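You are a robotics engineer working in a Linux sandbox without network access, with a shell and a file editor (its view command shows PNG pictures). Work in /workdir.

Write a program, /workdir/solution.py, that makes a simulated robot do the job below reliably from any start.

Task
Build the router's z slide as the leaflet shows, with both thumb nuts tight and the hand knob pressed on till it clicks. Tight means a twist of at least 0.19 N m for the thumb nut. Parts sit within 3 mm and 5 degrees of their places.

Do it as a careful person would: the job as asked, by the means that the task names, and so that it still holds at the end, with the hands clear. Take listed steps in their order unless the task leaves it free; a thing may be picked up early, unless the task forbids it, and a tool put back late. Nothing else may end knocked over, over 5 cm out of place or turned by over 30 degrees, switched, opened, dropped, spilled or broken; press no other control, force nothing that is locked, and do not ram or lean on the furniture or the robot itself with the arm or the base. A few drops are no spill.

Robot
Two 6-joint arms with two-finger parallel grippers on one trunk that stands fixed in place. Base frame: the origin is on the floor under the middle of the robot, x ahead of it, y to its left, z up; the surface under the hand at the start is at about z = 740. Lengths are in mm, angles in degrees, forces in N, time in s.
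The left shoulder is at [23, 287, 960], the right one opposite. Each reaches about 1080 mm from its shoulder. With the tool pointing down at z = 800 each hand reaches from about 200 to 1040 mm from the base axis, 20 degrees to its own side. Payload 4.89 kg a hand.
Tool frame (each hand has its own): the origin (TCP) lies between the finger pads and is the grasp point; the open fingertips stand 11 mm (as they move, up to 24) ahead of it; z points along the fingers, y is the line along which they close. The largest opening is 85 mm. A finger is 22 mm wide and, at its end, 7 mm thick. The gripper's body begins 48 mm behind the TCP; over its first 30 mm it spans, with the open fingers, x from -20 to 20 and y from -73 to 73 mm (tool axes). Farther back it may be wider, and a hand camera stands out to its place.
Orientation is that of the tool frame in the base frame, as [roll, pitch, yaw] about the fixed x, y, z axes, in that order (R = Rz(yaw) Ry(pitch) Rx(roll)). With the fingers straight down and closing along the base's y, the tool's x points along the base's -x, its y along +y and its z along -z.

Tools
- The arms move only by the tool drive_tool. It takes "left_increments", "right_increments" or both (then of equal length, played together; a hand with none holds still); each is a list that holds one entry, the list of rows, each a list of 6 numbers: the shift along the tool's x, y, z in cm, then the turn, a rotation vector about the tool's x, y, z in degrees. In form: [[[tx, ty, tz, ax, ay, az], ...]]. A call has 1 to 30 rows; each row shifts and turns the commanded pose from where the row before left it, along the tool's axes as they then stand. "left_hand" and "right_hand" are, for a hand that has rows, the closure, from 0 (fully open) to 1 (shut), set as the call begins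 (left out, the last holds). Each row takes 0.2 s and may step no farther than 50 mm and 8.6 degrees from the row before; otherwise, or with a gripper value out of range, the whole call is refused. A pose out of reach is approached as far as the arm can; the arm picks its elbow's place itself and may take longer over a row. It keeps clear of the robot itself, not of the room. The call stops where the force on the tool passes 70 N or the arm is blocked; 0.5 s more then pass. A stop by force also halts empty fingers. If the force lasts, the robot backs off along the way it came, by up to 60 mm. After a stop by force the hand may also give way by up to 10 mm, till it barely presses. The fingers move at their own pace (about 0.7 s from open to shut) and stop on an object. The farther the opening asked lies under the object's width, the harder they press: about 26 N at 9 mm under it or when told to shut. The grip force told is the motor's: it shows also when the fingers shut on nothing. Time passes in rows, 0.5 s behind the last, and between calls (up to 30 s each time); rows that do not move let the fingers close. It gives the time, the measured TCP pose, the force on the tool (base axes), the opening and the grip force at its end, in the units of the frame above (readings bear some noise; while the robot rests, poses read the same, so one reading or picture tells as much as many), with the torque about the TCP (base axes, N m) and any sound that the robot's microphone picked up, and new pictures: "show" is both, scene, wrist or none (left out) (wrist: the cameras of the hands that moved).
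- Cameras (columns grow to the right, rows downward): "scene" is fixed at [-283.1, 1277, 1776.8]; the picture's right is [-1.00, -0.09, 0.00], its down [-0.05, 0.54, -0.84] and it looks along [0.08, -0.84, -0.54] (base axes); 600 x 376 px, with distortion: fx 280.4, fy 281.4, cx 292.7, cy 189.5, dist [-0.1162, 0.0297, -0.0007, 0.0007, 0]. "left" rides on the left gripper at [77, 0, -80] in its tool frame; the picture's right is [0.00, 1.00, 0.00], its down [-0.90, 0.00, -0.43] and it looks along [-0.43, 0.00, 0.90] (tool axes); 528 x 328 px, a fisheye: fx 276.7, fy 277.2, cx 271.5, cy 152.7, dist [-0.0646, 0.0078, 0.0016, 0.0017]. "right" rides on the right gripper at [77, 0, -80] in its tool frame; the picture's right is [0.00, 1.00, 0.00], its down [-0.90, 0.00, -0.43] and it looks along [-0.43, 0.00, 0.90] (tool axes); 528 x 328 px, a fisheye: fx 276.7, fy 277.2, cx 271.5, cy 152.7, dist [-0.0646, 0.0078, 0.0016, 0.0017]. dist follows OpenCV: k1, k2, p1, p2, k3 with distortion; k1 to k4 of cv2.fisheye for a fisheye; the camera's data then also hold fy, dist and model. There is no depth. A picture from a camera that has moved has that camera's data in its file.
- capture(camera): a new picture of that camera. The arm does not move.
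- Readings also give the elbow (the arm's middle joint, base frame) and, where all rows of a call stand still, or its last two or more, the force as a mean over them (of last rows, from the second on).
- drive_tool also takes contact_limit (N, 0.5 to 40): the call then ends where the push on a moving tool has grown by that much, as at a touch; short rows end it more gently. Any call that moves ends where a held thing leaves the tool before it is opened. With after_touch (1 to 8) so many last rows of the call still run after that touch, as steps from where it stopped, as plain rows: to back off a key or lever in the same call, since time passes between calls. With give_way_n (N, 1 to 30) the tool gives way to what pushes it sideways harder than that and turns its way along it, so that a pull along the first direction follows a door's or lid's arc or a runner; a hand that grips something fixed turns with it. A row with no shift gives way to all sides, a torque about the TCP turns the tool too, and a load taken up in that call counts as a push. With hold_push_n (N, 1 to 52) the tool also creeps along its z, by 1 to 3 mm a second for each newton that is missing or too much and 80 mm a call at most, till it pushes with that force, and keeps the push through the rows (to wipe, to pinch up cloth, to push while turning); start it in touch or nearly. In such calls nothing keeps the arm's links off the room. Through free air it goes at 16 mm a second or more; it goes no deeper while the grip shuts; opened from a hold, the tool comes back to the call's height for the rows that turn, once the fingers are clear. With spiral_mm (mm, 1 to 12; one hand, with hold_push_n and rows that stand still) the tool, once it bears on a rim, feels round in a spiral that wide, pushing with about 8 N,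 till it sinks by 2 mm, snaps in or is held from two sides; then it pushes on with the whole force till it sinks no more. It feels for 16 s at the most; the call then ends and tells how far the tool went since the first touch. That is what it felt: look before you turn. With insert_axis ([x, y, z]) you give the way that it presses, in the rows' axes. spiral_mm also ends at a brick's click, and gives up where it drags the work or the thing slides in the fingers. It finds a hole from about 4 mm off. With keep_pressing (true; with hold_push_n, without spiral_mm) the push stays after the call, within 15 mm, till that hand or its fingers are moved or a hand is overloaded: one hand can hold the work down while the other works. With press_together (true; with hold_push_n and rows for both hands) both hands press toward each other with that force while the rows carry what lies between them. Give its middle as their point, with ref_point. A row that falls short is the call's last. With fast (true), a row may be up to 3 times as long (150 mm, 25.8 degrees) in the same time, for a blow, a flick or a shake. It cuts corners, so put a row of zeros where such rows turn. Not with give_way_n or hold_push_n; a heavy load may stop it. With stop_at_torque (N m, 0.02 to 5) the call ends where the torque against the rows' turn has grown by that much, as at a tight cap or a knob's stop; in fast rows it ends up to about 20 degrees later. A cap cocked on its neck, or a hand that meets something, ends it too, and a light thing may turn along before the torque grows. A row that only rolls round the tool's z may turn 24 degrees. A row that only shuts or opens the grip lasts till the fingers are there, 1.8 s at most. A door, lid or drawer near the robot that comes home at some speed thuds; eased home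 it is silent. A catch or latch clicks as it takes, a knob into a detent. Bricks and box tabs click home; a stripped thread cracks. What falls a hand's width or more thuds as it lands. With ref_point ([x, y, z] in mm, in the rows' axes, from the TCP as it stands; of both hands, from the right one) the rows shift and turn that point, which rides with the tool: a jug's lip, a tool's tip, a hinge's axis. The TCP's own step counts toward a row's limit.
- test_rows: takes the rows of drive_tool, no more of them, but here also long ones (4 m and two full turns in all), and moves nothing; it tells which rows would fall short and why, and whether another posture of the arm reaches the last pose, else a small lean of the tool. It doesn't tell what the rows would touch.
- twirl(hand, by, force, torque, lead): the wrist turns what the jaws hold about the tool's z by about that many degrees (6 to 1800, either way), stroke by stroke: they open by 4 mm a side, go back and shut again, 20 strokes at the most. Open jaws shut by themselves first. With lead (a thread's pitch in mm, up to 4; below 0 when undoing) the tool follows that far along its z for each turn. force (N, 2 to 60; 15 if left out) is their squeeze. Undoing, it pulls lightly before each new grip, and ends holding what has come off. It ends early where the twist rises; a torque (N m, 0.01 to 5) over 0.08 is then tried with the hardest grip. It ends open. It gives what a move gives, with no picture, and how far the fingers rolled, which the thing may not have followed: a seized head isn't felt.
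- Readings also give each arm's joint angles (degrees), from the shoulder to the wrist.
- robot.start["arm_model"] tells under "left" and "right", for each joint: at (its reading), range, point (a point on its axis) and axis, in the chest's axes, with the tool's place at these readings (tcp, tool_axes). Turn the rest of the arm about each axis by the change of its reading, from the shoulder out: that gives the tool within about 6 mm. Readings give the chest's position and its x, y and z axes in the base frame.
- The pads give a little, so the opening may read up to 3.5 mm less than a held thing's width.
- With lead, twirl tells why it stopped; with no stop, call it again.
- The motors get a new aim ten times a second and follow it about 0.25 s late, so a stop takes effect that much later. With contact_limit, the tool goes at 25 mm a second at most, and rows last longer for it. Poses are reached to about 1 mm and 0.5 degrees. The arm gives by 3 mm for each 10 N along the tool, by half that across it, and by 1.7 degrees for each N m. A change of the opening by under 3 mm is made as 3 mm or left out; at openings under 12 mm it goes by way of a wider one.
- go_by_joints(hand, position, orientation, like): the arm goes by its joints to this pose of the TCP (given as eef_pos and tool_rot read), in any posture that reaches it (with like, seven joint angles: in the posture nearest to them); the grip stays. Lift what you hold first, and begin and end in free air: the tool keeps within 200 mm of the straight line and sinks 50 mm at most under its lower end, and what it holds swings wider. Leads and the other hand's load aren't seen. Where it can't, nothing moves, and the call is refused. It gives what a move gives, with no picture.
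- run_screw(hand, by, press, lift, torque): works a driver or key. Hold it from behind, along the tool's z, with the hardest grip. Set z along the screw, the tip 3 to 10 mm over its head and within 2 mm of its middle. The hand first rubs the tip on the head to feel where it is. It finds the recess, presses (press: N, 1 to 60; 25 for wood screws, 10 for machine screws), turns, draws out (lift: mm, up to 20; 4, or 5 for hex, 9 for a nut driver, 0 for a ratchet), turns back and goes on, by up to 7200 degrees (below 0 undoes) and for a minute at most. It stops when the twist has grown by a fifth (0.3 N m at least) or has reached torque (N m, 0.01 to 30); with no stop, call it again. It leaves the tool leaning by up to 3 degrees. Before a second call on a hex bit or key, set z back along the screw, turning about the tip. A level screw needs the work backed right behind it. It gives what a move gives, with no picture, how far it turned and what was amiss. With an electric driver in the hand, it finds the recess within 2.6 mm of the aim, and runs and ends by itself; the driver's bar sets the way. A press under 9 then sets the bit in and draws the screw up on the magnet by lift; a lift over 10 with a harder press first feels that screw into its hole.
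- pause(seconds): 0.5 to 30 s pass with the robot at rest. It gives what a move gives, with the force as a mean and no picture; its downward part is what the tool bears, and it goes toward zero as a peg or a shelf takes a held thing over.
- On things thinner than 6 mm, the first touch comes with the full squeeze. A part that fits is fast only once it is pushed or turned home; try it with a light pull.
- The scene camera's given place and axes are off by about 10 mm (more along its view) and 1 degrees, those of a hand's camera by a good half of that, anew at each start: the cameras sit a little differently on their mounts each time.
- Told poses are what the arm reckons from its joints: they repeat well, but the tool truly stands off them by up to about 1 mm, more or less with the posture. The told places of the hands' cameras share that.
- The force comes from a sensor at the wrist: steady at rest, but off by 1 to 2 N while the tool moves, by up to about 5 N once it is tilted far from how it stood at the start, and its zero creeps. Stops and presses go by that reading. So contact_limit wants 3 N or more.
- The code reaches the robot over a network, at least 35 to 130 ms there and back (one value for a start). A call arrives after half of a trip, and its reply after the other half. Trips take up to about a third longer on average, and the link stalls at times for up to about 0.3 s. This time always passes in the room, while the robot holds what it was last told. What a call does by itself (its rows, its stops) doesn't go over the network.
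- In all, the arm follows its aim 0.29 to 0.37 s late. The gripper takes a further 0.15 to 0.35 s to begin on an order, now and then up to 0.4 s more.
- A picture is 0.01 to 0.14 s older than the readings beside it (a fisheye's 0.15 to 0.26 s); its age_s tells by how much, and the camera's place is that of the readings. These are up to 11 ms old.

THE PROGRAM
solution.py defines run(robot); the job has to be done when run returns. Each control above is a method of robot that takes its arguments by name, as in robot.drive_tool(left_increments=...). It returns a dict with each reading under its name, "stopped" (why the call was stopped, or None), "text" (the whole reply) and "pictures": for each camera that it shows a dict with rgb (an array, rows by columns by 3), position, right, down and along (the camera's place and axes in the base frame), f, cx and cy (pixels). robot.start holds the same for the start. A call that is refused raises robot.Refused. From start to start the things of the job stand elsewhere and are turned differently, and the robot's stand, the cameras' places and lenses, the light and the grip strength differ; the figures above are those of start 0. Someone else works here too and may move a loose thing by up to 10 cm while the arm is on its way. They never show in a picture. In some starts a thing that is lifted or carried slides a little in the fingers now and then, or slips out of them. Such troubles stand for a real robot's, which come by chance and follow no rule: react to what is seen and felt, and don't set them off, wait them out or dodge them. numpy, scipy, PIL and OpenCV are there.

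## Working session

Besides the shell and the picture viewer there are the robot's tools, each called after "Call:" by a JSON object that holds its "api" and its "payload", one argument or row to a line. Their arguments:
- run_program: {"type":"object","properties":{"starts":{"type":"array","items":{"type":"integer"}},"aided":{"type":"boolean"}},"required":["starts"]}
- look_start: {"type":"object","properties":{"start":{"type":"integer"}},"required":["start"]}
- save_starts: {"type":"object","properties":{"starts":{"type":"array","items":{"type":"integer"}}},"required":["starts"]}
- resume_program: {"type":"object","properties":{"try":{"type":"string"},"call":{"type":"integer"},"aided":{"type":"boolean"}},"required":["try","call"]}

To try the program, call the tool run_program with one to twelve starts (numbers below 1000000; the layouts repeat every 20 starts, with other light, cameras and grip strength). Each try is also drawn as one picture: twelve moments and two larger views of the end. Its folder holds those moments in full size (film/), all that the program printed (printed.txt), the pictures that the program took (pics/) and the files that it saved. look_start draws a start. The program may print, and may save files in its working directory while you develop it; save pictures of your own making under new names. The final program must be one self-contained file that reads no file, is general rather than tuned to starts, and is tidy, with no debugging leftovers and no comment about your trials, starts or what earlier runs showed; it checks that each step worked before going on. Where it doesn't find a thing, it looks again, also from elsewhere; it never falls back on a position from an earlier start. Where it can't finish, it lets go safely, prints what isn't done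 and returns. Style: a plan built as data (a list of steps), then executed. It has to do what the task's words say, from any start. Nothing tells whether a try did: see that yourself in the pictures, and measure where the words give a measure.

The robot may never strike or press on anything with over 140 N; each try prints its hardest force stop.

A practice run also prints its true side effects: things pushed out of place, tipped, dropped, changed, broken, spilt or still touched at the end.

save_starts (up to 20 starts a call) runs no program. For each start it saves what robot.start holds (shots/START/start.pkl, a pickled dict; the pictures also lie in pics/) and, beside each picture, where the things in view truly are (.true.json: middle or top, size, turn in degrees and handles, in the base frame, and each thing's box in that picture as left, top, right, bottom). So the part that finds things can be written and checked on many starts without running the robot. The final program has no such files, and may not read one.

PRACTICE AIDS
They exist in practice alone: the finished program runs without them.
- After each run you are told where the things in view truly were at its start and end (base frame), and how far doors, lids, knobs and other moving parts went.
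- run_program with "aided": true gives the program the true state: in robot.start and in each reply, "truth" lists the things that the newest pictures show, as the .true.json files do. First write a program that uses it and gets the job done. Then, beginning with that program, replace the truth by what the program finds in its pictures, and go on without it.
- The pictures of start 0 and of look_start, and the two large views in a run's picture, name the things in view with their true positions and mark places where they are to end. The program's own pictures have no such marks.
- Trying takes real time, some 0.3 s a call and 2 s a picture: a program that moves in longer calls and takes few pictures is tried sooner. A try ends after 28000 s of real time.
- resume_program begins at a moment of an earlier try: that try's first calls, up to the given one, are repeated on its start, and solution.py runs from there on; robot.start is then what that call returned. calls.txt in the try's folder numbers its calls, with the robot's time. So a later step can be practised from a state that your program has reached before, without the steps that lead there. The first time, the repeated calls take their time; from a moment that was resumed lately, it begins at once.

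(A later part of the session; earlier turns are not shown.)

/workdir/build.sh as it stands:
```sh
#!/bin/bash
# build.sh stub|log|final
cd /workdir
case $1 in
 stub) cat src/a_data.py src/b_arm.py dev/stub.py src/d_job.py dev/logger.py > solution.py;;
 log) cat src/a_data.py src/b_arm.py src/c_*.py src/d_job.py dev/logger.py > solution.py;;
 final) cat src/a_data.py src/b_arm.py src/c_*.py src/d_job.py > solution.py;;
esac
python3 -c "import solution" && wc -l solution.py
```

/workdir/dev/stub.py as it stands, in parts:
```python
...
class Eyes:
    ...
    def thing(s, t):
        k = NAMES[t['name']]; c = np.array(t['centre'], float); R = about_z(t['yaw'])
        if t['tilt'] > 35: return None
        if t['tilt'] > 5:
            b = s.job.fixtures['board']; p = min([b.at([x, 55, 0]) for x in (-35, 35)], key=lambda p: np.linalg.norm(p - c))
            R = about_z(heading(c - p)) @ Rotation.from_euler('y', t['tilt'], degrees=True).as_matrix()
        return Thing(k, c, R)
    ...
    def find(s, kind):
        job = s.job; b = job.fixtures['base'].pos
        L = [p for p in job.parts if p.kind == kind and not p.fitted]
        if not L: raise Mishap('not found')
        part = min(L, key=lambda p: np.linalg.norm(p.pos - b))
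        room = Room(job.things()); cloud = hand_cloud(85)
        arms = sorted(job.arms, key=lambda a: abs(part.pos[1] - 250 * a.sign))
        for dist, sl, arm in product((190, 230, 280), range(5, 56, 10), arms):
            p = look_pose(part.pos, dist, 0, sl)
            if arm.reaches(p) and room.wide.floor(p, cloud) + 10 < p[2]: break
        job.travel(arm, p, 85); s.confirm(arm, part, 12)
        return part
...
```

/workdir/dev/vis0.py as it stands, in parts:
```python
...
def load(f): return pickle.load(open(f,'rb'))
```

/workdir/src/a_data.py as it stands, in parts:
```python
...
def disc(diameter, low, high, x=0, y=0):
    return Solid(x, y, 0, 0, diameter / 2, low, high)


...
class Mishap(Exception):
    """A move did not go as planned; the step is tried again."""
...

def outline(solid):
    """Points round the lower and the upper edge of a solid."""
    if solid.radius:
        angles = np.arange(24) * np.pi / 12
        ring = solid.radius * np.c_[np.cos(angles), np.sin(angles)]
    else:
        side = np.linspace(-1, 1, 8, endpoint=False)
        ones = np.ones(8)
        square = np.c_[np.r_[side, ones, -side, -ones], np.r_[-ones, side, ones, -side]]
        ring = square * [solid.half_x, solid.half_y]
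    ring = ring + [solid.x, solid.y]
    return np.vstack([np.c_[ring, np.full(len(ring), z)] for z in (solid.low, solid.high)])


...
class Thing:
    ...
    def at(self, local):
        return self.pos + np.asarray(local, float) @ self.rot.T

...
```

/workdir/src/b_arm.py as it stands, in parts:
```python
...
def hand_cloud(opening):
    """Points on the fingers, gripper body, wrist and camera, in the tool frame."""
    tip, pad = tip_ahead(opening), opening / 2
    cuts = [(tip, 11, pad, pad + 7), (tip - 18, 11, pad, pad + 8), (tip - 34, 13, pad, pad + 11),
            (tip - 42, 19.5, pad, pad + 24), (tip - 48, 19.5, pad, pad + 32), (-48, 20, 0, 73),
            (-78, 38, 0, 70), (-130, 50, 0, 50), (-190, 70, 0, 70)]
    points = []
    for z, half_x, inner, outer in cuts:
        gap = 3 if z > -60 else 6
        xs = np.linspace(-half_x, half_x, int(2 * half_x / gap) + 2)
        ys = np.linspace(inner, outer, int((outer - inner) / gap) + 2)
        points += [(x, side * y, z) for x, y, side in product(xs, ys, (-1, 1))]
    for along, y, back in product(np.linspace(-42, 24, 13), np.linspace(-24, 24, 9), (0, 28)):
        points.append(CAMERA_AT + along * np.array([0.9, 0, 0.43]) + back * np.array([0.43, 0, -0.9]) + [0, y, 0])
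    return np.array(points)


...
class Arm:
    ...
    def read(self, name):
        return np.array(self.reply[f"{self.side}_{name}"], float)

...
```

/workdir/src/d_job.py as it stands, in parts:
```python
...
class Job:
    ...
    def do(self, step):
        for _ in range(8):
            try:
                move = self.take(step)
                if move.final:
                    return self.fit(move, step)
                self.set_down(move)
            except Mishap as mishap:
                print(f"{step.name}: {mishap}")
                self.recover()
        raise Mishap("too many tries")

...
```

```bash
cd /workdir && grep -n -A9 "STEP first thumb" runs/013_start2/log.txt | cut -c1-220; grep -B8 "do not hold the bearing" runs/013_start2/log.txt | cut -c1-220;  grep -B4 "^263 " runs/013_start2/log.txt | cut -c1-220
cat > dev/pk.py <<'EOF'
import pickle,cv2,glob,sys,numpy as np
# pk.py rundir out scale cols names...
d,out,sc,cols=sys.argv[1],sys.argv[2],float(sys.argv[3]),int(sys.argv[4])
ims=[]
for n in sys.argv[5:]:
    crop=None
    if ':' in n: n,crop=n.split(':'); crop=[int(v) for v in crop.split(',')]
    im=pickle.load(open(f'{d}/{n}.pkl','rb'))['pic']['rgb']
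    if im.ndim<3: im=cv2.imdecode(im,1)
    im=im[::-1,::-1,::-1]
    if crop: im=im[crop[1]:crop[3],crop[0]:crop[2]]
    im=cv2.resize(im,None,fx=sc,fy=sc,interpolation=cv2.INTER_CUBIC)
    cv2.putText(im,n,(5,20),0,.7,(0,255,255),2); ims.append(im)
while len(ims)%cols: ims.append(ims[0]*0)
cv2.imwrite(f'v/{out}.png',np.vstack([np.hstack(ims[i:i+cols]) for i in range(0,len(ims),cols)]))
EOF
ls runs/013_start2/*.pkl | sed 's/.*\/p//;s/.pkl//' | sort -n | tr '\n' ' '
```

```text
342:STEP first thumb nut
343-297 r drive d=[0.0,0.0,-37.1] n=4 -> t=634.1 p=[694.6,0.5,942.9] r=[179.9,-0.1,-179.6] f=[0.4,0.2,-0.5] w=11.5 g=0.0 [bearing [695,0,879] -77/0] 
344-298 r drive d=[275.0,-470.0,-56.5] n=26 -> t=640.0 p=[420.5,-469.9,1000.5] r=[-179.7,0.0,179.9] f=[-0.2,0.2,-0.2] w=11.5 g=0.1 
345-299 l drive hand=0.0 d=[-214.0,-358.2,179.4] n=24 -> t=645.7 p=[634.1,112.8,838.0] r=[-179.9,9.4,-179.8] f=[-0.3,0.4,0.0] w=85.0 g=0.0 
346-300 l PIC taken
347-  take nut [655. 112. 748.] tilt 0 left pick [655.  112.  769.  -67.5   0. ] gap 38 place [695.  -62.  914.  -67.5   0. ] final True cost 6.4
348-301 l drive hand=0.55 d=[-12.6,9.5,23.0] n=15 -> t=649.9 p=[654.6,112.8,816.1] r=[-179.9,0.2,112.7] f=[-0.7,0.1,-0.2] w=38.2 g=0.1 [nut [655,112,748] -126/0] 
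349-302 l drive d=[-0.2,0.0,2.5] n=2 -> t=651.0 p=[654.6,112.7,814.0] r=[-179.9,0.2,112.7] f=[-0.2,0.6,0.4] w=38.2 g=0.0 [nut [655,112,748] -126/0] 
350-303 l PIC taken
351-304 l drive d=[-0.2,0.0,12.1] n=2 -> t=652.2 p=[654.9,112.7,801.5] r=[180.0,0.2,112.7] f=[-0.5,0.0,0.4] w=38.2 g=0.0 [nut [655,112,748] -126/0] 
232 r drive hand=0.0 d=[-295.2,259.9,108.2] n=23 -> t=508.7 p=[720.1,-211.5,841.8] r=[179.7,-20.5,179.8] f=[-0.7,0.1,-0.2] w=85.3 g=0.1 
233 r PIC taken
  take bearing [ 692. -210.  754.] tilt 15 right pick [ 691.9 -209.8  780.4  -66.3    0. ] gap 34 place [528.2  11.8 769.  -15.   15. ] final False cost 6.6
234 r drive hand=0.6 d=[14.3,-13.0,26.3] n=15 -> t=513.0 p=[693.1,-210.8,818.9] r=[-179.9,0.0,113.4] f=[0.4,-0.4,-0.7] w=34.6 g=0.0 [bearing [692,-210,754] -80/15] 
235 r PIC taken
236 r drive d=[0.3,-0.1,12.1] n=2 -> t=514.2 p=[693.0,-210.6,807.2] r=[-179.9,0.0,113.4] f=[0.6,0.2,0.7] w=34.6 g=0.0 [bearing [692,-210,754] -80/15] 
237 r drive contact_limit=7 d=[0.2,-0.1,26.3] n=8 -> t=516.5 p=[692.6,-210.6,780.2] r=[-179.9,0.0,113.4] f=[0.0,0.5,0.4] w=34.6 g=0.0 [bearing [692,-210,754] -80/15] 
238 r drive hand=1.0 d=[0.0,0.0,0.0] n=1 -> t=517.8 p=[692.7,-210.6,780.2] r=[-179.9,0.0,113.9] f=[0.0,-0.2,0.0] w=0.0 g=22.2 [bearing [695,-208,752] -81/0] 
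upper bearing: the jaws do not hold the bearing (opening 0.0)
259 r drive d=[0.0,0.1,12.0] n=2 -> t=559.1 p=[695.1,-208.6,802.0] r=[179.9,0.1,179.9] f=[0.2,0.1,0.0] w=34.6 g=0.0 [bearing [695,-208,752] -81/0] 
260 r drive contact_limit=7 d=[0.0,0.1,26.3] n=8 -> t=561.4 p=[695.2,-208.7,775.8] r=[179.9,0.1,179.9] f=[0.5,-0.4,0.2] w=34.6 g=0.0 [bearing [695,-208,752] -81/0] 
261 r drive hand=1.0 d=[0.0,0.0,0.0] n=1 -> t=562.9 p=[695.3,-208.7,775.9] r=[179.9,0.1,179.9] f=[0.7,0.0,0.3] w=21.6 g=30.2 [bearing [695,-209,752] -80/0] 
262 r drive d=[0.0,0.0,-19.8] n=3 -> t=564.3 p=[695.3,-208.6,795.2] r=[179.9,0.0,179.9] f=[0.6,0.2,-0.6] w=21.6 g=29.8 [bearing [695,-209,771] -80/0] 
263 r drive d=[-0.2,208.0,-151.0] n=25 -> t=565.6 p=[695.2,-174.8,801.8] r=[180.0,0.1,179.9] f=[0.5,-0.3,-0.7] w=0.0 g=23.7 [bearing [695,-197,752] -80/0] stopped in row 4 (right hand): the held thing left the tool; the 
3 5 7 9 11 13 16 18 20 22 24 26 28 30 37 49 52 59 70 73 81 93 95 102 110 112 120 127 129 136 144 147 154 166 168 176 190 194 201 212 214 221 233 235 243 245 247 250 252 254 256 258 267 269 271 274 276 278 280 282 289 300 303 308 310 312 315 317 319 322 325 330 332 334 337 339 341 344 347 352 354 356 359 361 363 366 369 374 376 378 381 383 385 388 391 396 398 400 403 405 407 410 413 418 420 422 425 427 429 432 435 440 442 444 447 449 451 454 457 462 464 466 469 471 473 
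```

```bash
cd /workdir && grep "^30[5-6] " runs/013_start2/log.txt | cut -c1-220; python3 dev/pk.py runs/013_start2 a 1.5 2 p300 p303 p233 p235 p9 p289
```

```text
305 l drive contact_limit=7 d=[-0.1,-0.0,32.5] n=10 -> t=653.7 p=[655.5,112.6,795.7] r=[179.8,0.4,112.7] f=[-1.1,1.0,2.1] w=38.2 g=0.1 [nut [655,112,748] -126/0] stopped in row 5 (left hand): TOUCH
306 l drive d=[0.0,0.0,-21.1] n=3 -> t=655.1 p=[654.8,112.3,816.5] r=[179.8,0.1,112.7] f=[-0.1,0.0,-0.4] w=38.2 g=0.0 [nut [655,112,748] -126/0] 
```

View /workdir/v/a.png

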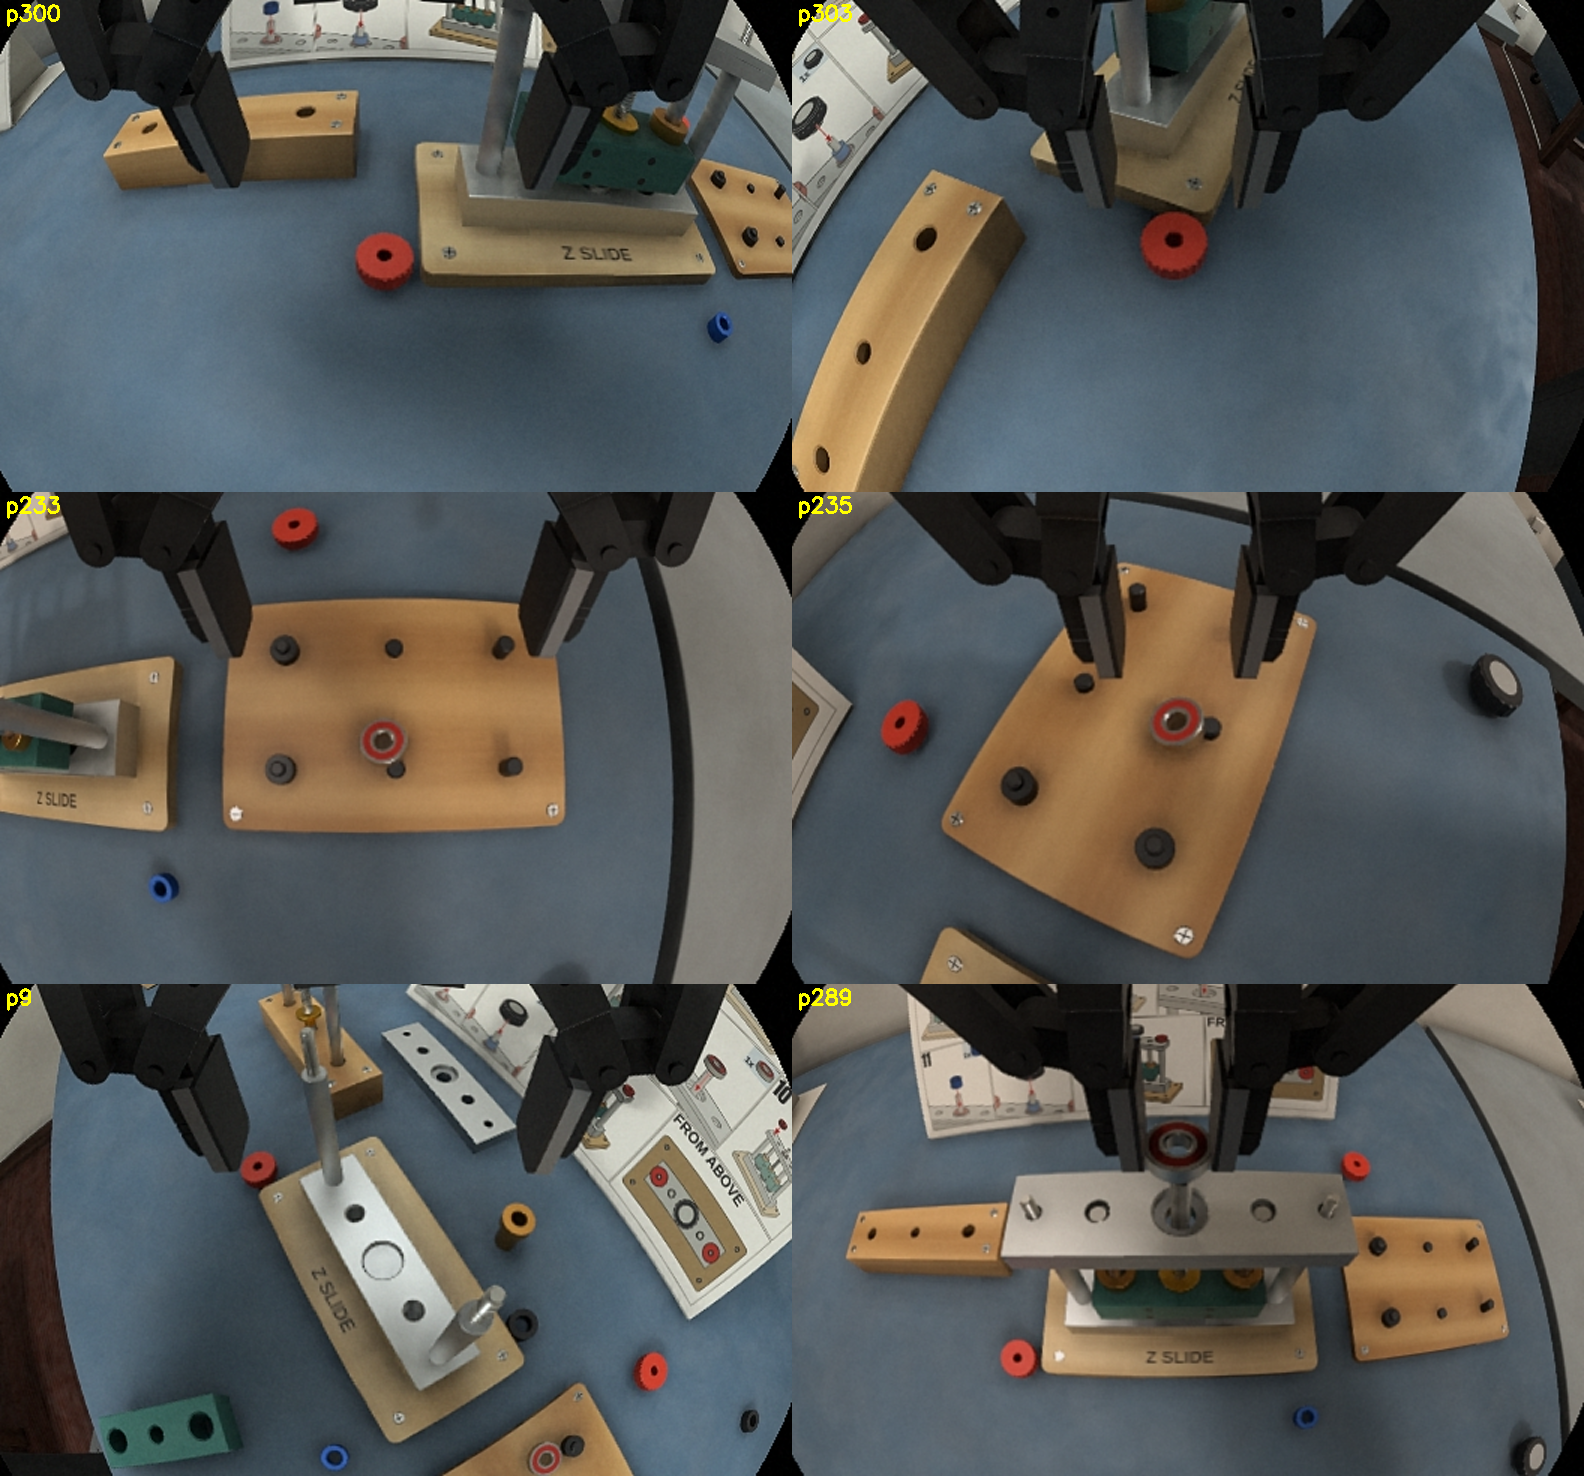

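```bash
cd /workdir && python3 - <<'EOF'
s=open('src/b_arm.py').read()
old=s[s.index("    cuts = [(tip, 11"):s.index("    for along, y, back in")]
new='''    cuts = [(tip, 11, pad, pad + 7), (tip - 18, 11, pad, pad + 8), (tip - 34, 13, pad, pad + 11),
            (tip - 42, 19.5, pad, pad + 24), (tip - 48, 19.5, pad, pad + 32), (-48, 20, 0, 73)]
    points = []
    for z, half_x, inner, outer in cuts:
        xs = np.linspace(-half_x, half_x, int(half_x / 1.5) + 2)
        ys = np.linspace(inner, outer, int((outer - inner) / 3) + 2)
        points += [(x, side * y, z) for x, y, side in product(xs, ys, (-1, 1))]
    for z, radius in ((-78, 25), (-78, 31), (-78, 37), (-78, 43), (-78, 48), (-130, 52), (-190, 70)):
        points += list(outline(disc(2 * radius, z, z), 48)[:48])
'''
s=s.replace(old,new)
open('src/b_arm.py','w').write(s)
s=open('src/a_data.py').read()
s=s.replace("def outline(solid):","def outline(solid, count=24):").replace("angles = np.arange(24) * np.pi / 12","angles = np.arange(count) * 2 * np.pi / count")
open('src/a_data.py','w').write(s)
s=open('dev/stub.py').read()
s=s.replace("[b.at([x, 55, 0]) for x in (-35, 35)]","[b.at([x, y, 0]) for x in (-35, 35) for y in (55, 0, -55)]")
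s=s.replace("if not L: raise Mishap('not found')","if not L: raise SystemError('not found')")
open('dev/stub.py','w').write(s)
s=open('src/d_job.py').read()
s=s.replace("for _ in range(8):\n            try:","for _ in range(5):\n            try:")
open('src/d_job.py','w').write(s)
EOF
./build.sh stub
cat > sm.sh <<'EOF'
#!/bin/bash
# summary of the logs of a run number
for d in /workdir/runs/$1*; do echo "== $(basename $d) $(tail -1 $d/log.txt | grep -o 't=[0-9]*')"; grep -v "^[0-9]" $d/log.txt | grep -v "^STEP\|^  take\|HELD.* $\|TAMP [a-z]* -\?[01]\.\|^  ok" | cut -c1-${2:-150} | sed 's/; the commanded pose.*//' | awk '{k=$1 $2; if (k==p && $1=="caught") {n++} else {if(n) print "   +" n; n=0; print}; p=k}' | head -${3:-22}; done
EOF
chmod +x sm.sh
```

```text
842 solution.py
```

Call:
{"api": "run_program", "payload": {
  "starts": [0,3,4,5,6,7,8,9],
  "aided": true
}}

```text
start 0: the program ran to its end; ended at 1438 s after 524 calls; force stops 0; side effects: none; picture: runs/014_start0/film.png
truly, at the start (base frame, mm): ball bearing middle [783.0, -206.0, 755.0], turned -83.0 degrees; guide rod middle [845.0, 270.0, 809.0], turned -90.0 degrees; rubber buffer middle [881.0, 42.0, 745.0], turned -39.0 degrees; flanged bush middle [991.0, -247.0, 757.0], turned -39.0 degrees; ball bearing middle [827.0, -178.0, 752.0], turned -86.0 degrees; guide rod middle [845.0, 160.0, 809.0], turned -90.0 degrees; rubber buffer middle [792.0, -262.0, 753.0], turned 91.0 degrees; flanged bush middle [691.0, -72.0, 757.0], turned 165.0 degrees; carriage middle [716.0, 241.0, 754.0], turned 9.0 degrees; lead screw middle [845.0, 215.0, 816.0], turned -90.0 degrees; top bridge middle [653.0, 48.0, 747.0], turned 11.0 degrees; spacer middle [685.0, -126.0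, 745.0], turned -65.0 degrees; thumb nut middle [660.0, -209.0, 748.0], turned -152.0 degrees; thumb nut middle [627.0, -21.0, 748.0], turned 125.0 degrees; hand knob middle [870.0, -14.0, 750.0], turned -6.0 degrees
truly, at the end (base frame, mm): ball bearing middle [795.0, 0.0, 878.0], turned -84.0 degrees; guide rod middle [795.0, 34.0, 817.0], turned 180.0 degrees; rubber buffer middle [795.0, -34.0, 779.0], turned -65.0 degrees; flanged bush middle [795.0, 34.0, 803.0], turned 24.0 degrees; guide rod middle [795.0, -34.0, 817.0], turned -174.0 degrees; flanged bush middle [795.0, -34.0, 803.0], turned 91.0 degrees; carriage middle [795.0, 0.0, 798.0], turned 90.0 degrees; lead screw middle [795.0, 0.0, 837.0], turned -90.0 degrees; top bridge middle [795.0, 0.0, 873.0], turned 90.0 degrees; spacer middle [795.0, 0.0, 887.0], turned -66.0 degrees; thumb nut middle [795.0, 62.0, 887.0], turned 176.0 degrees; thumb nut middle [795.0, -62.0, 887.0], turned 93.0 degrees; hand knob middle [870.0, -14.0, 750.0], turned -6.0 degrees; flat box right lid wing middle [668.0, 664.0, 741.0], turned to 0.0 degrees (shut 90.0, open 0.0); flat box lid flap middle [770.0, 570.0, 741.0], turned to 0.0 degrees (shut 90.0, open 0.0)
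truly, parts that move: flat box lid flap turns from 90 (shut) to 0 (open) degrees: 0 at the start, 0 to 0 on the way, 0 at the end; flat box right lid wing turns from 90 (shut) to 0 (open) degrees: 0 at the start, 0 to 0 on the way, 0 at the end; flat box lid turns from 90 (shut) to 0 (open) degrees: 0 at the start, 0 to 0 on the way, 0 at the end

start 3: the program ran to its end; ended at 335 s after 162 calls; force stops 0; side effects: none; picture: runs/014_start3/film.png
truly, at the start (base frame, mm): ball bearing middle [785.0, -126.0, 755.0], turned -83.0 degrees; guide rod middle [845.0, 320.0, 809.0], turned -90.0 degrees; rubber buffer middle [597.0, 136.0, 745.0], turned -100.0 degrees; flanged bush middle [687.0, 1.0, 757.0], turned 56.0 degrees; ball bearing middle [838.0, -125.0, 756.0], turned -84.0 degrees; guide rod middle [845.0, 210.0, 809.0], turned -90.0 degrees; rubber buffer middle [653.0, 100.0, 745.0], turned -6.0 degrees; flanged bush middle [880.0, -19.0, 757.0], turned -150.0 degrees; carriage middle [708.0, 195.0, 754.0], turned -80.0 degrees; lead screw middle [845.0, 265.0, 816.0], turned -90.0 degrees; top bridge middle [610.0, 306.0, 747.0], turned -109.0 degrees; spacer middle [646.0, 48.0, 745.0], turned -137.0 degrees; thumb nut middle [794.0, -280.0, 748.0], turned -52.0 degrees; thumb nut middle [664.0, -211.0, 748.0], turned -119.0 degrees; hand knob middle [640.0, -142.0, 750.0], turned -5.0 degrees
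truly, at the end (base frame, mm): ball bearing middle [795.0, 50.0, 773.0], turned -80.0 degrees; guide rod middle [795.0, 84.0, 817.0], turned -180.0 degrees; rubber buffer middle [795.0, 16.0, 779.0], turned -170.0 degrees; flanged bush middle [687.0, 1.0, 757.0], turned 56.0 degrees; ball bearing middle [838.0, -125.0, 756.0], turned -84.0 degrees; guide rod middle [795.0, 16.0, 817.0], turned -179.0 degrees; rubber buffer middle [664.0, 42.0, 750.0], turned -47.0 degrees; flanged bush middle [880.0, -19.0, 757.0], turned -150.0 degrees; carriage middle [708.0, 195.0, 754.0], turned -80.0 degrees; lead screw middle [845.0, 265.0, 816.0], turned -90.0 degrees; top bridge middle [610.0, 306.0, 747.0], turned -109.0 degrees; spacer middle [646.0, 48.0, 745.0], turned -137.0 degrees; thumb nut middle [794.0, -280.0, 748.0], turned -52.0 degrees; thumb nut middle [664.0, -211.0, 748.0], turned -119.0 degrees; hand knob middle [640.0, -142.0, 750.0], turned -5.0 degrees; slide leaflet middle [1054.0, 10.0, 873.0], turned -100.0 degrees
truly, parts that move: flat box lid flap turns from 90 (shut) to 0 (open) degrees: 0 at the start, 0 to 0 on the way, 0 at the end; flat box right lid wing turns from 90 (shut) to 0 (open) degrees: 0 at the start, 0 to 0 on the way, 0 at the end
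ile "solution.py", line 455, in find
    if not L: raise SystemError('not found')
              ^^^^^^^^^^^^^^^^^^^^^^^^^^^^^^
SystemError: not found

start 4: the program ran to its end; ended at 1157 s after 394 calls; force stops 0; side effects: none; picture: runs/014_start4/film.png
truly, at the start (base frame, mm): ball bearing middle [631.0, -27.0, 755.0], turned -78.0 degrees; guide rod middle [695.0, 420.0, 809.0], turned -90.0 degrees; rubber buffer middle [446.0, 101.0, 745.0], turned 130.0 degrees; flanged bush middle [544.0, 149.0, 757.0], turned -51.0 degrees; ball bearing middle [674.0, -28.0, 752.0], turned -94.0 degrees; guide rod middle [695.0, 310.0, 809.0], turned -90.0 degrees; rubber buffer middle [614.0, -192.0, 745.0], turned -15.0 degrees; flanged bush middle [444.0, -27.0, 757.0], turned -168.0 degrees; carriage middle [566.0, 273.0, 754.0], turned -130.0 degrees; lead screw middle [695.0, 365.0, 816.0], turned -90.0 degrees; top bridge middle [505.0, 470.0, 747.0], turned -57.0 degrees; spacer middle [449.0, 35.0, 745.0], turned 160.0 degrees; thumb nut middle [472.0, 174.0, 748.0], turned 161.0 degrees; thumb nut middle [496.0, -202.0, 748.0], turned 154.0 degrees; hand knob middle [722.0, 53.0, 750.0], turned 123.0 degrees; slide leaflet middle [942.0, 70.0, 873.0], turned -93.0 degrees
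truly, at the end (base frame, mm): ball bearing middle [645.0, 150.0, 878.0], turned -105.0 degrees; guide rod middle [645.0, 184.0, 817.0], turned -179.0 degrees; rubber buffer middle [645.0, 116.0, 779.0], turned 61.0 degrees; flanged bush middle [645.0, 116.0, 803.0], turned -126.0 degrees; guide rod middle [645.0, 116.0, 817.0], turned -178.0 degrees; flanged bush middle [645.0, 184.0, 803.0], turned 122.0 degrees; carriage middle [645.0, 150.0, 798.0], turned -90.0 degrees; lead screw middle [645.0, 150.0, 837.0], turned -91.0 degrees; top bridge middle [645.0, 150.0, 873.0], turned -90.0 degrees; spacer middle [645.0, 150.0, 887.0], turned 160.0 degrees; thumb nut middle [645.0, 88.0, 887.0], turned 131.0 degrees; thumb nut middle [645.0, 212.0, 887.0], turned 127.0 degrees; hand knob middle [645.0, 150.0, 902.0], turned 123.0 degrees; motor terminal middle [620.0, -599.0, 761.0], turned -90.0 degrees; motor terminal middle [620.0, -645.0, 761.0], turned -90.0 degrees; processor module middle [675.0, -615.0, 758.0], turned -90.0 degrees
truly, parts that move: flat box lid flap turns from 90 (shut) to 0 (open) degrees: 0 at the start, 0 to 0 on the way, 0 at the end; flat box right lid wing turns from 90 (shut) to 0 (open) degrees: 0 at the start, 0 to 0 on the way, 0 at the end; flat box lid turns from 90 (shut) to 0 (open) degrees: 0 at the start, 0 to 0 on the way, 0 at the end

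start 5: the program ran to its end; ended at 418 s after 197 calls; force stops 0; side effects: none; picture: runs/014_start5/film.png
truly, at the start (base frame, mm): ball bearing middle [730.0, -160.0, 760.0], turned -90.0 degrees; guide rod middle [795.0, 270.0, 809.0], turned -90.0 degrees; rubber buffer middle [885.0, -75.0, 745.0], turned 5.0 degrees; flanged bush middle [632.0, -165.0, 750.0], turned -108.0 degrees; ball bearing middle [778.0, -192.0, 752.0], turned -99.0 degrees; guide rod middle [795.0, 160.0, 809.0], turned -90.0 degrees; rubber buffer middle [706.0, -345.0, 745.0], turned 102.0 degrees; flanged bush middle [838.0, -75.0, 757.0], turned -135.0 degrees; carriage middle [597.0, 193.0, 754.0], turned -82.0 degrees; lead screw middle [795.0, 215.0, 816.0], turned -90.0 degrees; top bridge middle [616.0, 22.0, 747.0], turned 179.0 degrees; spacer middle [613.0, -132.0, 745.0], turned 70.0 degrees; thumb nut middle [674.0, 112.0, 748.0], turned 11.0 degrees; thumb nut middle [539.0, -72.0, 748.0], turned -86.0 degrees; hand knob middle [709.0, 176.0, 750.0], turned -32.0 degrees
truly, at the end (base frame, mm): guide rod middle [745.0, 34.0, 817.0], turned 176.0 degrees; flanged bush middle [632.0, -165.0, 750.0], turned -108.0 degrees; ball bearing middle [778.0, -192.0, 752.0], turned -99.0 degrees; guide rod middle [745.0, -34.0, 817.0], turned 180.0 degrees; flanged bush middle [947.0, -88.0, 750.0], turned -69.0 degrees; carriage middle [745.0, 0.0, 798.0], turned -90.0 degrees; lead screw middle [795.0, 215.0, 816.0], turned -90.0 degrees; top bridge middle [616.0, 22.0, 747.0], turned 179.0 degrees; spacer middle [613.0, -132.0, 745.0], turned 70.0 degrees; thumb nut middle [674.0, 112.0, 748.0], turned 11.0 degrees; thumb nut middle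 [539.0, -72.0, 748.0], turned -86.0 degrees; hand knob middle [709.0, 176.0, 750.0], turned -32.0 degrees; flat box right lid wing middle [618.0, 664.0, 741.0], turned to 0.0 degrees (shut 90.0, open 0.0); flat box lid flap middle [720.0, 570.0, 741.0], turned to 0.0 degrees (shut 90.0, open 0.0); slide leaflet middle [1041.0, 92.0, 873.0], turned -83.0 degrees; flat box right back ear middle [608.0, 770.0, 741.0], turned to 0.0 degrees (shut 90.0, open 0.0)
truly, parts that move: flat box lid flap turns from 90 (shut) to 0 (open) degrees: 0 at the start, 0 to 0 on the way, 0 at the end; flat box right lid wing turns from 90 (shut) to 0 (open) degrees: 0 at the start, 0 to 0 on the way, 0 at the end; flat box right back ear turns from 90 (shut) to 0 (open) degrees: 0 at the start, 0 to 0 on the way, 0 at the end; flat box lid turns from 90 (shut) to 0 (open) degrees: 0 at the start, 0 to 0 on the way, 0 at the end
ile "solution.py", line 455, in find
    if not L: raise SystemError('not found')
              ^^^^^^^^^^^^^^^^^^^^^^^^^^^^^^
SystemError: not found

start 6: the program ran to its end; ended at 999 s after 326 calls; force stops 0; side effects: none; picture: runs/014_start6/film.png
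truly, at the start (base frame, mm): ball bearing middle [593.0, -106.0, 752.0], turned -85.0 degrees; guide rod middle [645.0, 370.0, 809.0], turned -90.0 degrees; rubber buffer middle [481.0, 185.0, 745.0], turned 121.0 degrees; flanged bush middle [485.0, -190.0, 757.0], turned -150.0 degrees; ball bearing middle [640.0, -60.0, 760.0], turned -90.0 degrees; guide rod middle [645.0, 260.0, 809.0], turned -90.0 degrees; rubber buffer middle [705.0, 191.0, 745.0], turned -148.0 degrees; flanged bush middle [442.0, -13.0, 757.0], turned -132.0 degrees; carriage middle [691.0, 85.0, 754.0], turned -139.0 degrees; lead screw middle [645.0, 315.0, 816.0], turned -90.0 degrees; top bridge middle [556.0, 447.0, 747.0], turned 166.0 degrees; spacer middle [697.0, -46.0, 745.0], turned 37.0 degrees; thumb nut middle [481.0, -242.0, 748.0], turned -167.0 degrees; thumb nut middle [621.0, -236.0, 748.0], turned -32.0 degrees; hand knob middle [442.0, 50.0, 750.0], turned -79.0 degrees; slide leaflet middle [858.0, 195.0, 873.0], turned -92.0 degrees
truly, at the end (base frame, mm): ball bearing middle [595.0, 100.0, 878.0], turned -82.0 degrees; guide rod middle [595.0, 134.0, 817.0], turned 180.0 degrees; rubber buffer middle [595.0, 66.0, 779.0], turned 48.0 degrees; flanged bush middle [595.0, 134.0, 803.0], turned 135.0 degrees; guide rod middle [595.0, 66.0, 817.0], turned -180.0 degrees; flanged bush middle [595.0, 66.0, 803.0], turned 153.0 degrees; carriage middle [595.0, 100.0, 798.0], turned -90.0 degrees; lead screw middle [595.0, 100.0, 837.0], turned -90.0 degrees; top bridge middle [595.0, 99.0, 873.0], turned 90.0 degrees; spacer middle [595.0, 100.0, 887.0], turned 38.0 degrees; thumb nut middle [595.0, 162.0, 887.0], turned 164.0 degrees; thumb nut middle [595.0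, 38.0, 887.0], turned -58.0 degrees; hand knob middle [595.0, 100.0, 902.0], turned -78.0 degrees; motor terminal middle [570.0, -649.0, 761.0], turned -90.0 degrees; flat box lid flap middle [570.0, 670.0, 741.0], turned to 0.0 degrees (shut 90.0, open 0.0); motor terminal middle [570.0, -695.0, 761.0], turned -90.0 degrees
truly, parts that move: flat box lid flap turns from 90 (shut) to 0 (open) degrees: 0 at the start, 0 to 0 on the way, 0 at the end; flat box right lid wing turns from 90 (shut) to 0 (open) degrees: 0 at the start, 0 to 0 on the way, 0 at the end; flat box lid turns from 90 (shut) to 0 (open) degrees: 0 at the start, 0 to 0 on the way, 0 at the end; flat box left lid wing turns from 90 (shut) to 0 (open) degrees: 0 at the start, 0 to 0 on the way, 0 at the end; flat box back wall turns from 90 (shut) to 0 (open) degrees: -0 at the start, -0 to -0 on the way, -0 at the end; flat box left back ear turns from 90 (shut) to 0 (open) degrees: 0 at the start, 0 to 0 on the way, 0 at the end; flat box right back ear turns from 90 (shut) to 0 (open) degrees: 0 at the start, 0 to 0 on the way, 0 at the end

start 7: the program ran to its end; ended at 1104 s after 355 calls; force stops 0; side effects: none; picture: runs/014_start7/film.png
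truly, at the start (base frame, mm): ball bearing middle [732.0, -100.0, 752.0], turned -79.0 degrees; guide rod middle [745.0, 370.0, 809.0], turned -90.0 degrees; rubber buffer middle [476.0, -37.0, 745.0], turned -12.0 degrees; flanged bush middle [823.0, 16.0, 757.0], turned 179.0 degrees; ball bearing middle [688.0, -111.0, 755.0], turned -83.0 degrees; guide rod middle [745.0, 260.0, 809.0], turned -90.0 degrees; rubber buffer middle [594.0, -241.0, 745.0], turned 141.0 degrees; flanged bush middle [760.0, 43.0, 757.0], turned -35.0 degrees; carriage middle [843.0, 376.0, 754.0], turned -37.0 degrees; lead screw middle [745.0, 315.0, 816.0], turned -90.0 degrees; top bridge middle [560.0, 30.0, 747.0], turned 107.0 degrees; spacer middle [781.0, -16.0, 745.0], turned 168.0 degrees; thumb nut middle [645.0, 224.0, 748.0], turned -173.0 degrees; thumb nut middle [524.0, -175.0, 748.0], turned 19.0 degrees; hand knob middle [519.0, -95.0, 750.0], turned -128.0 degrees
truly, at the end (base frame, mm): guide rod middle [695.0, 134.0, 817.0], turned 180.0 degrees; rubber buffer middle [695.0, 66.0, 779.0], turned -91.0 degrees; flanged bush middle [695.0, 134.0, 803.0], turned 104.0 degrees; ball bearing middle [695.0, 100.0, 878.0], turned -84.0 degrees; guide rod middle [695.0, 66.0, 817.0], turned 180.0 degrees; flanged bush middle [695.0, 66.0, 803.0], turned -4.0 degrees; carriage middle [695.0, 99.0, 798.0], turned -90.0 degrees; lead screw middle [695.0, 100.0, 837.0], turned -90.0 degrees; top bridge middle [695.0, 100.0, 873.0], turned 90.0 degrees; spacer middle [695.0, 100.0, 887.0], turned 168.0 degrees; thumb nut middle [695.0, 38.0, 887.0], turned 150.0 degrees; thumb nut middle [695.0, 162.0, 887.0], turned -12.0 degrees; hand knob middle [695.0, 100.0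, 902.0], turned -118.0 degrees; motor terminal middle [670.0, -649.0, 761.0], turned -90.0 degrees; motor terminal middle [670.0, -695.0, 761.0], turned -90.0 degrees; processor module middle [725.0, -665.0, 758.0], turned -90.0 degrees
truly, parts that move: flat box lid flap turns from 90 (shut) to 0 (open) degrees: 0 at the start, 0 to 0 on the way, 0 at the end; flat box right lid wing turns from 90 (shut) to 0 (open) degrees: 0 at the start, 0 to 0 on the way, 0 at the end

start 8: the program ran to its end; ended at 288 s after 142 calls; force stops 0; side effects: none; picture: runs/014_start8/film.png
truly, at the start (base frame, mm): ball bearing middle [741.0, -196.0, 752.0], turned -86.0 degrees; guide rod middle [795.0, 270.0, 809.0], turned -90.0 degrees; rubber buffer middle [562.0, -242.0, 745.0], turned 68.0 degrees; flanged bush middle [605.0, -241.0, 757.0], turned 103.0 degrees; ball bearing middle [790.0, -160.0, 760.0], turned -90.0 degrees; guide rod middle [795.0, 160.0, 809.0], turned -90.0 degrees; rubber buffer middle [623.0, -175.0, 745.0], turned 159.0 degrees; flanged bush middle [891.0, -143.0, 757.0], turned -93.0 degrees; carriage middle [622.0, 89.0, 754.0], turned 0.0 degrees; lead screw middle [795.0, 215.0, 816.0], turned -90.0 degrees; top bridge middle [658.0, 222.0, 747.0], turned 156.0 degrees; spacer middle [632.0, -136.0, 745.0], turned 34.0 degrees; thumb nut middle [816.0, 12.0, 748.0], turned 158.0 degrees; thumb nut middle [545.0, 22.0, 748.0], turned 87.0 degrees; hand knob middle [653.0, -43.0, 750.0], turned -7.0 degrees
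truly, at the end (base frame, mm): ball bearing middle [741.0, -196.0, 752.0], turned -86.0 degrees; guide rod middle [795.0, 270.0, 809.0], turned -90.0 degrees; rubber buffer middle [562.0, -242.0, 745.0], turned 68.0 degrees; flanged bush middle [605.0, -241.0, 757.0], turned 103.0 degrees; guide rod middle [795.0, 160.0, 809.0], turned -90.0 degrees; rubber buffer middle [623.0, -175.0, 745.0], turned 159.0 degrees; flanged bush middle [891.0, -143.0, 757.0], turned -93.0 degrees; carriage middle [622.0, 89.0, 754.0], turned 0.0 degrees; lead screw middle [795.0, 215.0, 816.0], turned -90.0 degrees; top bridge middle [658.0, 222.0, 747.0], turned 156.0 degrees; spacer middle [632.0, -136.0, 745.0], turned 34.0 degrees; thumb nut middle [816.0, 12.0, 748.0], turned 158.0 degrees; thumb nut middle [545.0, 22.0, 748.0], turned 87.0 degrees; hand knob middle [653.0, -43.0, 750.0], turned -7.0 degrees; flat box right lid wing middle [618.0, 664.0, 741.0], turned to 0.0 degrees (shut 90.0, open 0.0); flat box lid flap middle [720.0, 570.0, 741.0], turned to 0.0 degrees (shut 90.0, open 0.0)
truly, parts that move: flat box lid flap turns from 90 (shut) to 0 (open) degrees: 0 at the start, 0 to 0 on the way, 0 at the end; flat box right lid wing turns from 90 (shut) to 0 (open) degrees: 0 at the start, 0 to 0 on the way, 0 at the end

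start 9: the program ran to its end; ended at 834 s after 305 calls; force stops 0; side effects: none; picture: runs/014_start9/film.png
truly, at the start (base frame, mm): ball bearing middle [732.0, -76.0, 756.0], turned -86.0 degrees; guide rod middle [795.0, 370.0, 809.0], turned -90.0 degrees; rubber buffer middle [688.0, -163.0, 745.0], turned -130.0 degrees; flanged bush middle [885.0, -220.0, 757.0], turned 54.0 degrees; ball bearing middle [790.0, -60.0, 760.0], turned -90.0 degrees; guide rod middle [795.0, 260.0, 809.0], turned -90.0 degrees; rubber buffer middle [867.0, 40.0, 745.0], turned 49.0 degrees; flanged bush middle [614.0, -14.0, 757.0], turned 24.0 degrees; carriage middle [639.0, 461.0, 754.0], turned -170.0 degrees; lead screw middle [795.0, 315.0, 816.0], turned -90.0 degrees; top bridge middle [620.0, 96.0, 747.0], turned -120.0 degrees; spacer middle [569.0, -91.0, 745.0], turned 60.0 degrees; thumb nut middle [808.0, -14.0, 748.0], turned -49.0 degrees; thumb nut middle [712.0, -225.0, 748.0], turned -16.0 degrees; hand knob middle [523.0, 83.0, 750.0], turned 89.0 degrees
truly, at the end (base frame, mm): ball bearing middle [745.0, 100.0, 878.0], turned -105.0 degrees; guide rod middle [745.0, 134.0, 817.0], turned 171.0 degrees; flanged bush middle [745.0, 134.0, 803.0], turned -21.0 degrees; guide rod middle [745.0, 66.0, 817.0], turned 180.0 degrees; flanged bush middle [745.0, 66.0, 803.0], turned -51.0 degrees; carriage middle [745.0, 100.0, 798.0], turned -90.0 degrees; lead screw middle [745.0, 100.0, 837.0], turned -90.0 degrees; top bridge middle [745.0, 100.0, 873.0], turned -90.0 degrees; spacer middle [569.0, -91.0, 745.0], turned 60.0 degrees; thumb nut middle [745.0, 38.0, 887.0], turned -86.0 degrees; thumb nut middle [712.0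, -225.0, 748.0], turned -16.0 degrees; hand knob middle [523.0, 83.0, 750.0], turned 89.0 degrees; slide leaflet middle [1023.0, 128.0, 873.0], turned -86.0 degrees; flat box right lid wing middle [618.0, 764.0, 741.0], turned to 0.0 degrees (shut 90.0, open 0.0); flat box lid flap middle [720.0, 670.0, 741.0], turned to 0.0 degrees (shut 90.0, open 0.0)
truly, parts that move: flat box lid flap turns from 90 (shut) to 0 (open) degrees: 0 at the start, 0 to 0 on the way, 0 at the end; flat box right lid wing turns from 90 (shut) to 0 (open) degrees: 0 at the start, 0 to 0 on the way, 0 at the end; flat box lid turns from 90 (shut) to 0 (open) degrees: 0 at the start, 0 to 0 on the way, 0 at the end; flat box left lid wing turns from 90 (shut) to 0 (open) degrees: 0 at the start, 0 to 0 on the way, 0 at the end; flat box back wall turns from 90 (shut) to 0 (open) degrees: -0 at the start, -0 to -0 on the way, -0 at the end; flat box right back ear turns from 90 (shut) to 0 (open) degrees: 0 at the start, 0 to 0 on the way, 0 at the end
l, cloud)
  File "solution.py", line 394, in route
    raise Mishap("no way was found for the hand")
<run_path>.Mishap: no way was found for the hand
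```

```bash
cd /workdir; ./sm.sh 014; cat runs/014*/log.txt | grep -c "^  take"; grep -h "left the tool" runs/014*/log.txt | grep "^[0-9]" | cut -c1-200
```

```text
== 014_start0 t=1438
lower bearing: the jaws do not hold the bearing (opening 0.0)
first guide rod: stopped in row 4 (left hand): the held thing left the tool
  HELD buffer [-5.5 -0.1  1.5] 3 SLID
  HELD carriage [-0.   0.1  3.8] 0 SLID
upper bearing: the jaws do not hold the bearing (opening 0.0)
upper bearing: the jaws do not hold the bearing (opening 0.0)
upper bearing: the jaws do not hold the bearing (opening 0.0)
  TIGHT ran 5.4
  TIGHT ran 3.2
hand knob: no way was found for the hand
hand knob: no way was found for the hand
hand knob: no way was found for the hand
hand knob: no way was found for the hand
hand knob: no way was found for the hand
Stopped: too many tries. Not done: hand knob.
== 014_start3 
lower bearing: the jaws do not hold the bearing (opening 0.0)
  caught 1.8 over, try 0, f [ 0.5 -0.3  0.6] dev [-0.1  0.7  0. ]
  caught 2.3 over, try 1, f [0.6 0.  0.7] dev [0.1 0.6 0. ]
  caught 2.2 over, try 2, f [-0.1 -0.4  0.7] dev [-0.4  0.7  0. ]
  caught 1.3 over, try 3, f [ 0.6 -0.3  0.4] dev [-0.2  0.5  0. ]
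first buffer: stopped in row 19 (left hand): the held thing left the tool
LYING {'name': 'rubber buffer', 'centre': [664.0, 42.0, 750.0], 'size': [20.0, 20.0, 10.0], 'yaw': -47.0, 'tilt': 90, 'foot_top_z': [739.0, 761.0]}
  caught 28.3 over, try 0, f [ 0.4 -0.1  0.2] dev [ 1.  -0.1  0. ]
Traceback (most recent call last):
  File "solution.py", line 838, in run
    globals()['_job'] = Job(log); _job.run()
                                  ~~~~~~~~^^
  File "solution.py", line 786, in run
    self.do(todo[0])
    ~~~~~~~^^^^^^^^^
  File "solution.py", line 765, in do
    move = self.take(step)
  File "solution.py", line 652, in take
    part = self.eyes.find(step.part)
  File "solution.py", line 455, in find
    if not L: raise SystemError('not found')
              ^^^^^^^^^^^^^^^^^^^^^^^^^^^^^^
== 014_start4 t=1156
lower bearing: the jaws do not hold the bearing (opening 0.0)
  caught 19.9 over, try 0, f [-0.2 -0.4  0.9] dev [ 0.6 -0.6  0. ]
  caught 19.8 over, try 1, f [ 0.  -0.7  0.2] dev [ 0.7 -0.4  0. ]
  caught 20.1 over, try 2, f [-0.2 -0.2  0.4] dev [ 0.6 -0.5  0. ]
  caught 19.8 over, try 3, f [ 0.  -0.7  0.5] dev [ 0.3 -0.2  0. ]
  caught 19.2 over, try 4, f [ 0.  -0.3 -0.4] dev [ 0.6 -0.6  0. ]
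  caught 30.7 over, try 0, f [-0.3  0.4  1.8] dev [-0.4  0.   0. ]
  caught 29.9 over, try 1, f [-0.1  0.8  0. ] dev [-0.   0.4  0. ]
  caught 30.3 over, try 2, f [-0.1  0.8  0. ] dev [0.  0.9 0. ]
first thumb nut: MOVED nut
  TIGHT ran 5.8
  TIGHT ran 2.4
  CLICK -1.4 f [-3.9 -0.4 30.6] heard: snap
== 014_start5 
LYING {'name': 'flanged bush', 'centre': [632.0, -165.0, 750.0], 'size': [22.0, 22.0, 35.0], 'yaw': -108.0, 'tilt': 83, 'foot_top_z': [736.0, 764.0]}
second guide rod: stopped in row 4 (left hand): the held thing left the tool
LYING {'name': 'flanged bush', 'centre': [632.0, -165.0, 750.0], 'size': [22.0, 22.0, 35.0], 'yaw': -108.0, 'tilt': 83, 'foot_top_z': [736.0, 764.0]}
first bush: stopped in row 10 (right hand): the held thing left the tool
LYING {'name': 'flanged bush', 'centre': [632.0, -165.0, 750.0], 'size': [22.0, 22.0, 35.0], 'yaw': -108.0, 'tilt': 83, 'foot_top_z': [736.0, 764.0]}
LYING {'name': 'flanged bush', 'centre': [947.0, -88.0, 750.0], 'size': [22.0, 22.0, 35.0], 'yaw': -69.0, 'tilt': 83, 'foot_top_z': [732.0, 767.0]}
Traceback (most recent call last):
  File "solution.py", line 838, in run
    globals()['_job'] = Job(log); _job.run()
                                  ~~~~~~~~^^
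  File "solution.py", line 786, in run
    self.do(todo[0])
    ~~~~~~~^^^^^^^^^
  File "solution.py", line 765, in do
    move = self.take(step)
  File "solution.py", line 652, in take
    part = self.eyes.find(step.part)
  File "solution.py", line 455, in find
    if not L: raise SystemError('not found')
              ^^^^^^^^^^^^^^^^^^^^^^^^^^^^^^
SystemError: not found

== 014_start6 t=999
  TIGHT ran 4.2
  TIGHT ran 6.1
  CLICK -0.9 f [-3.4  1.3 31.1] heard: snap
== 014_start7 t=1104
upper bearing: the jaws do not hold the bearing (opening 0.0)
  HELD bearing [-2.2 -0.2  0.9] 1 SLID
  TIGHT ran 4.3
  TIGHT ran 6.3
  CLICK -1.0 f [-2.7 -1.9 25.7] heard: snap
== 014_start8 t=287
lower bearing: the jaws do not hold the bearing (opening 0.0)
lower bearing: the jaws do not hold the bearing (opening 0.0)
lower bearing: the jaws do not hold the bearing (opening 0.0)
lower bearing: the jaws do not hold the bearing (opening 0.0)
lower bearing: the jaws do not hold the bearing (opening 0.0)
Stopped: too many tries. Not done: lower bearing, first guide rod, second guide rod, first buffer, second buffer, carriage, first bush, second bush, l
== 014_start9 
  caught 30.1 over, try 0, f [0.1 0.4 0.6] dev [0.6 1.  0. ]
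  caught 27.1 over, try 1, f [0.5 0.8 0. ] dev [0.5 0.1 0. ]
  caught 26.7 over, try 1, f [ 0.6  0.4 -0.2] dev [0.1 0.5 0. ]
  caught 26.1 over, try 2, f [0.7 0.6 0.6] dev [0.2 0.7 0. ]
upper bearing: the jaws do not hold the bearing (opening 0.0)
  TIGHT ran 5.6
second thumb nut: no way was found for the hand
Stopped: no way was found for the hand. Not done: second thumb nut, spacer, hand knob.
Traceback (most recent call last):
  File "solution.py", line 838, in run
    globals()['_job'] = Job(log); _job.run()
                                  ~~~~~~~~^^
  File "solution.py", line 791, in run
    self.park(arm)
    ~~~~~~~~~^^^^^
  File "solution.py", line 646, in park
    self.go(arm, home)
    ~~~~~~~^^^^^^^^^^^
  File "solution.py", line 634, in go
    path = Room(self.things()).route(arm, goal, cloud)
  File "solution.py", line 394, in route
    raise Mishap("no way was found for the hand")
104
79 l drive d=[0.0,0.0,-39.4] n=4 -> t=159.9 p=[845.6,160.4,902.8] r=[-180.0,0.3,-180.0] f=[-0.4,0.1,-0.7] w=0.0 g=20.9 stopped in row 4 (left hand): the held thing left the tool; the commanded pose is
130 l drive d=[-152.7,13.6,-150.0] n=23 -> t=261.2 p=[771.2,29.8,918.6] r=[179.8,-0.1,117.4] f=[0.0,0.0,-0.5] w=16.0 g=0.0 heard: thud stopped in row 19 (left hand): the held thing left the tool; the 
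78 l drive d=[0.0,0.0,-39.2] n=4 -> t=144.8 p=[794.7,270.4,903.3] r=[180.0,-0.1,-179.8] f=[-0.8,-0.1,-0.2] w=0.0 g=31.5 stopped in row 4 (left hand): the held thing left the tool; the commanded pose i
180 r drive d=[4.1,111.0,-138.0] n=23 -> t=382.8 p=[824.5,-50.2,843.0] r=[-179.9,0.1,-126.5] f=[-0.6,-0.9,-0.8] w=0.0 g=32.6 stopped in row 10 (right hand): the held thing left the tool; the commanded
116 r drive hand=0.81 d=[0.0,0.0,0.0] n=1 -> t=240.0 p=[593.8,-241.1,767.2] r=[180.0,-0.1,179.8] f=[0.1,-0.1,0.8] w=18.4 g=8.1 [buffer [594,-241,745] 139/0] stopped in row 1 (right hand): the held thi
115 r drive hand=0.81 d=[0.0,0.0,0.0] n=1 -> t=242.3 p=[678.5,-162.8,769.1] r=[179.9,23.9,-179.9] f=[-0.1,0.5,0.9] w=18.0 g=3.8 [buffer [689,-163,745] -132/2] stopped in row 1 (right hand): the held t
116 r drive hand=0.81 d=[0.0,0.0,0.0] n=1 -> t=244.2 p=[678.3,-162.7,769.2] r=[179.9,23.8,-179.9] f=[0.2,0.5,0.2] w=19.6 g=0.0 [buffer [689,-163,745] -133/0] stopped in row 1 (right hand): the held th
```

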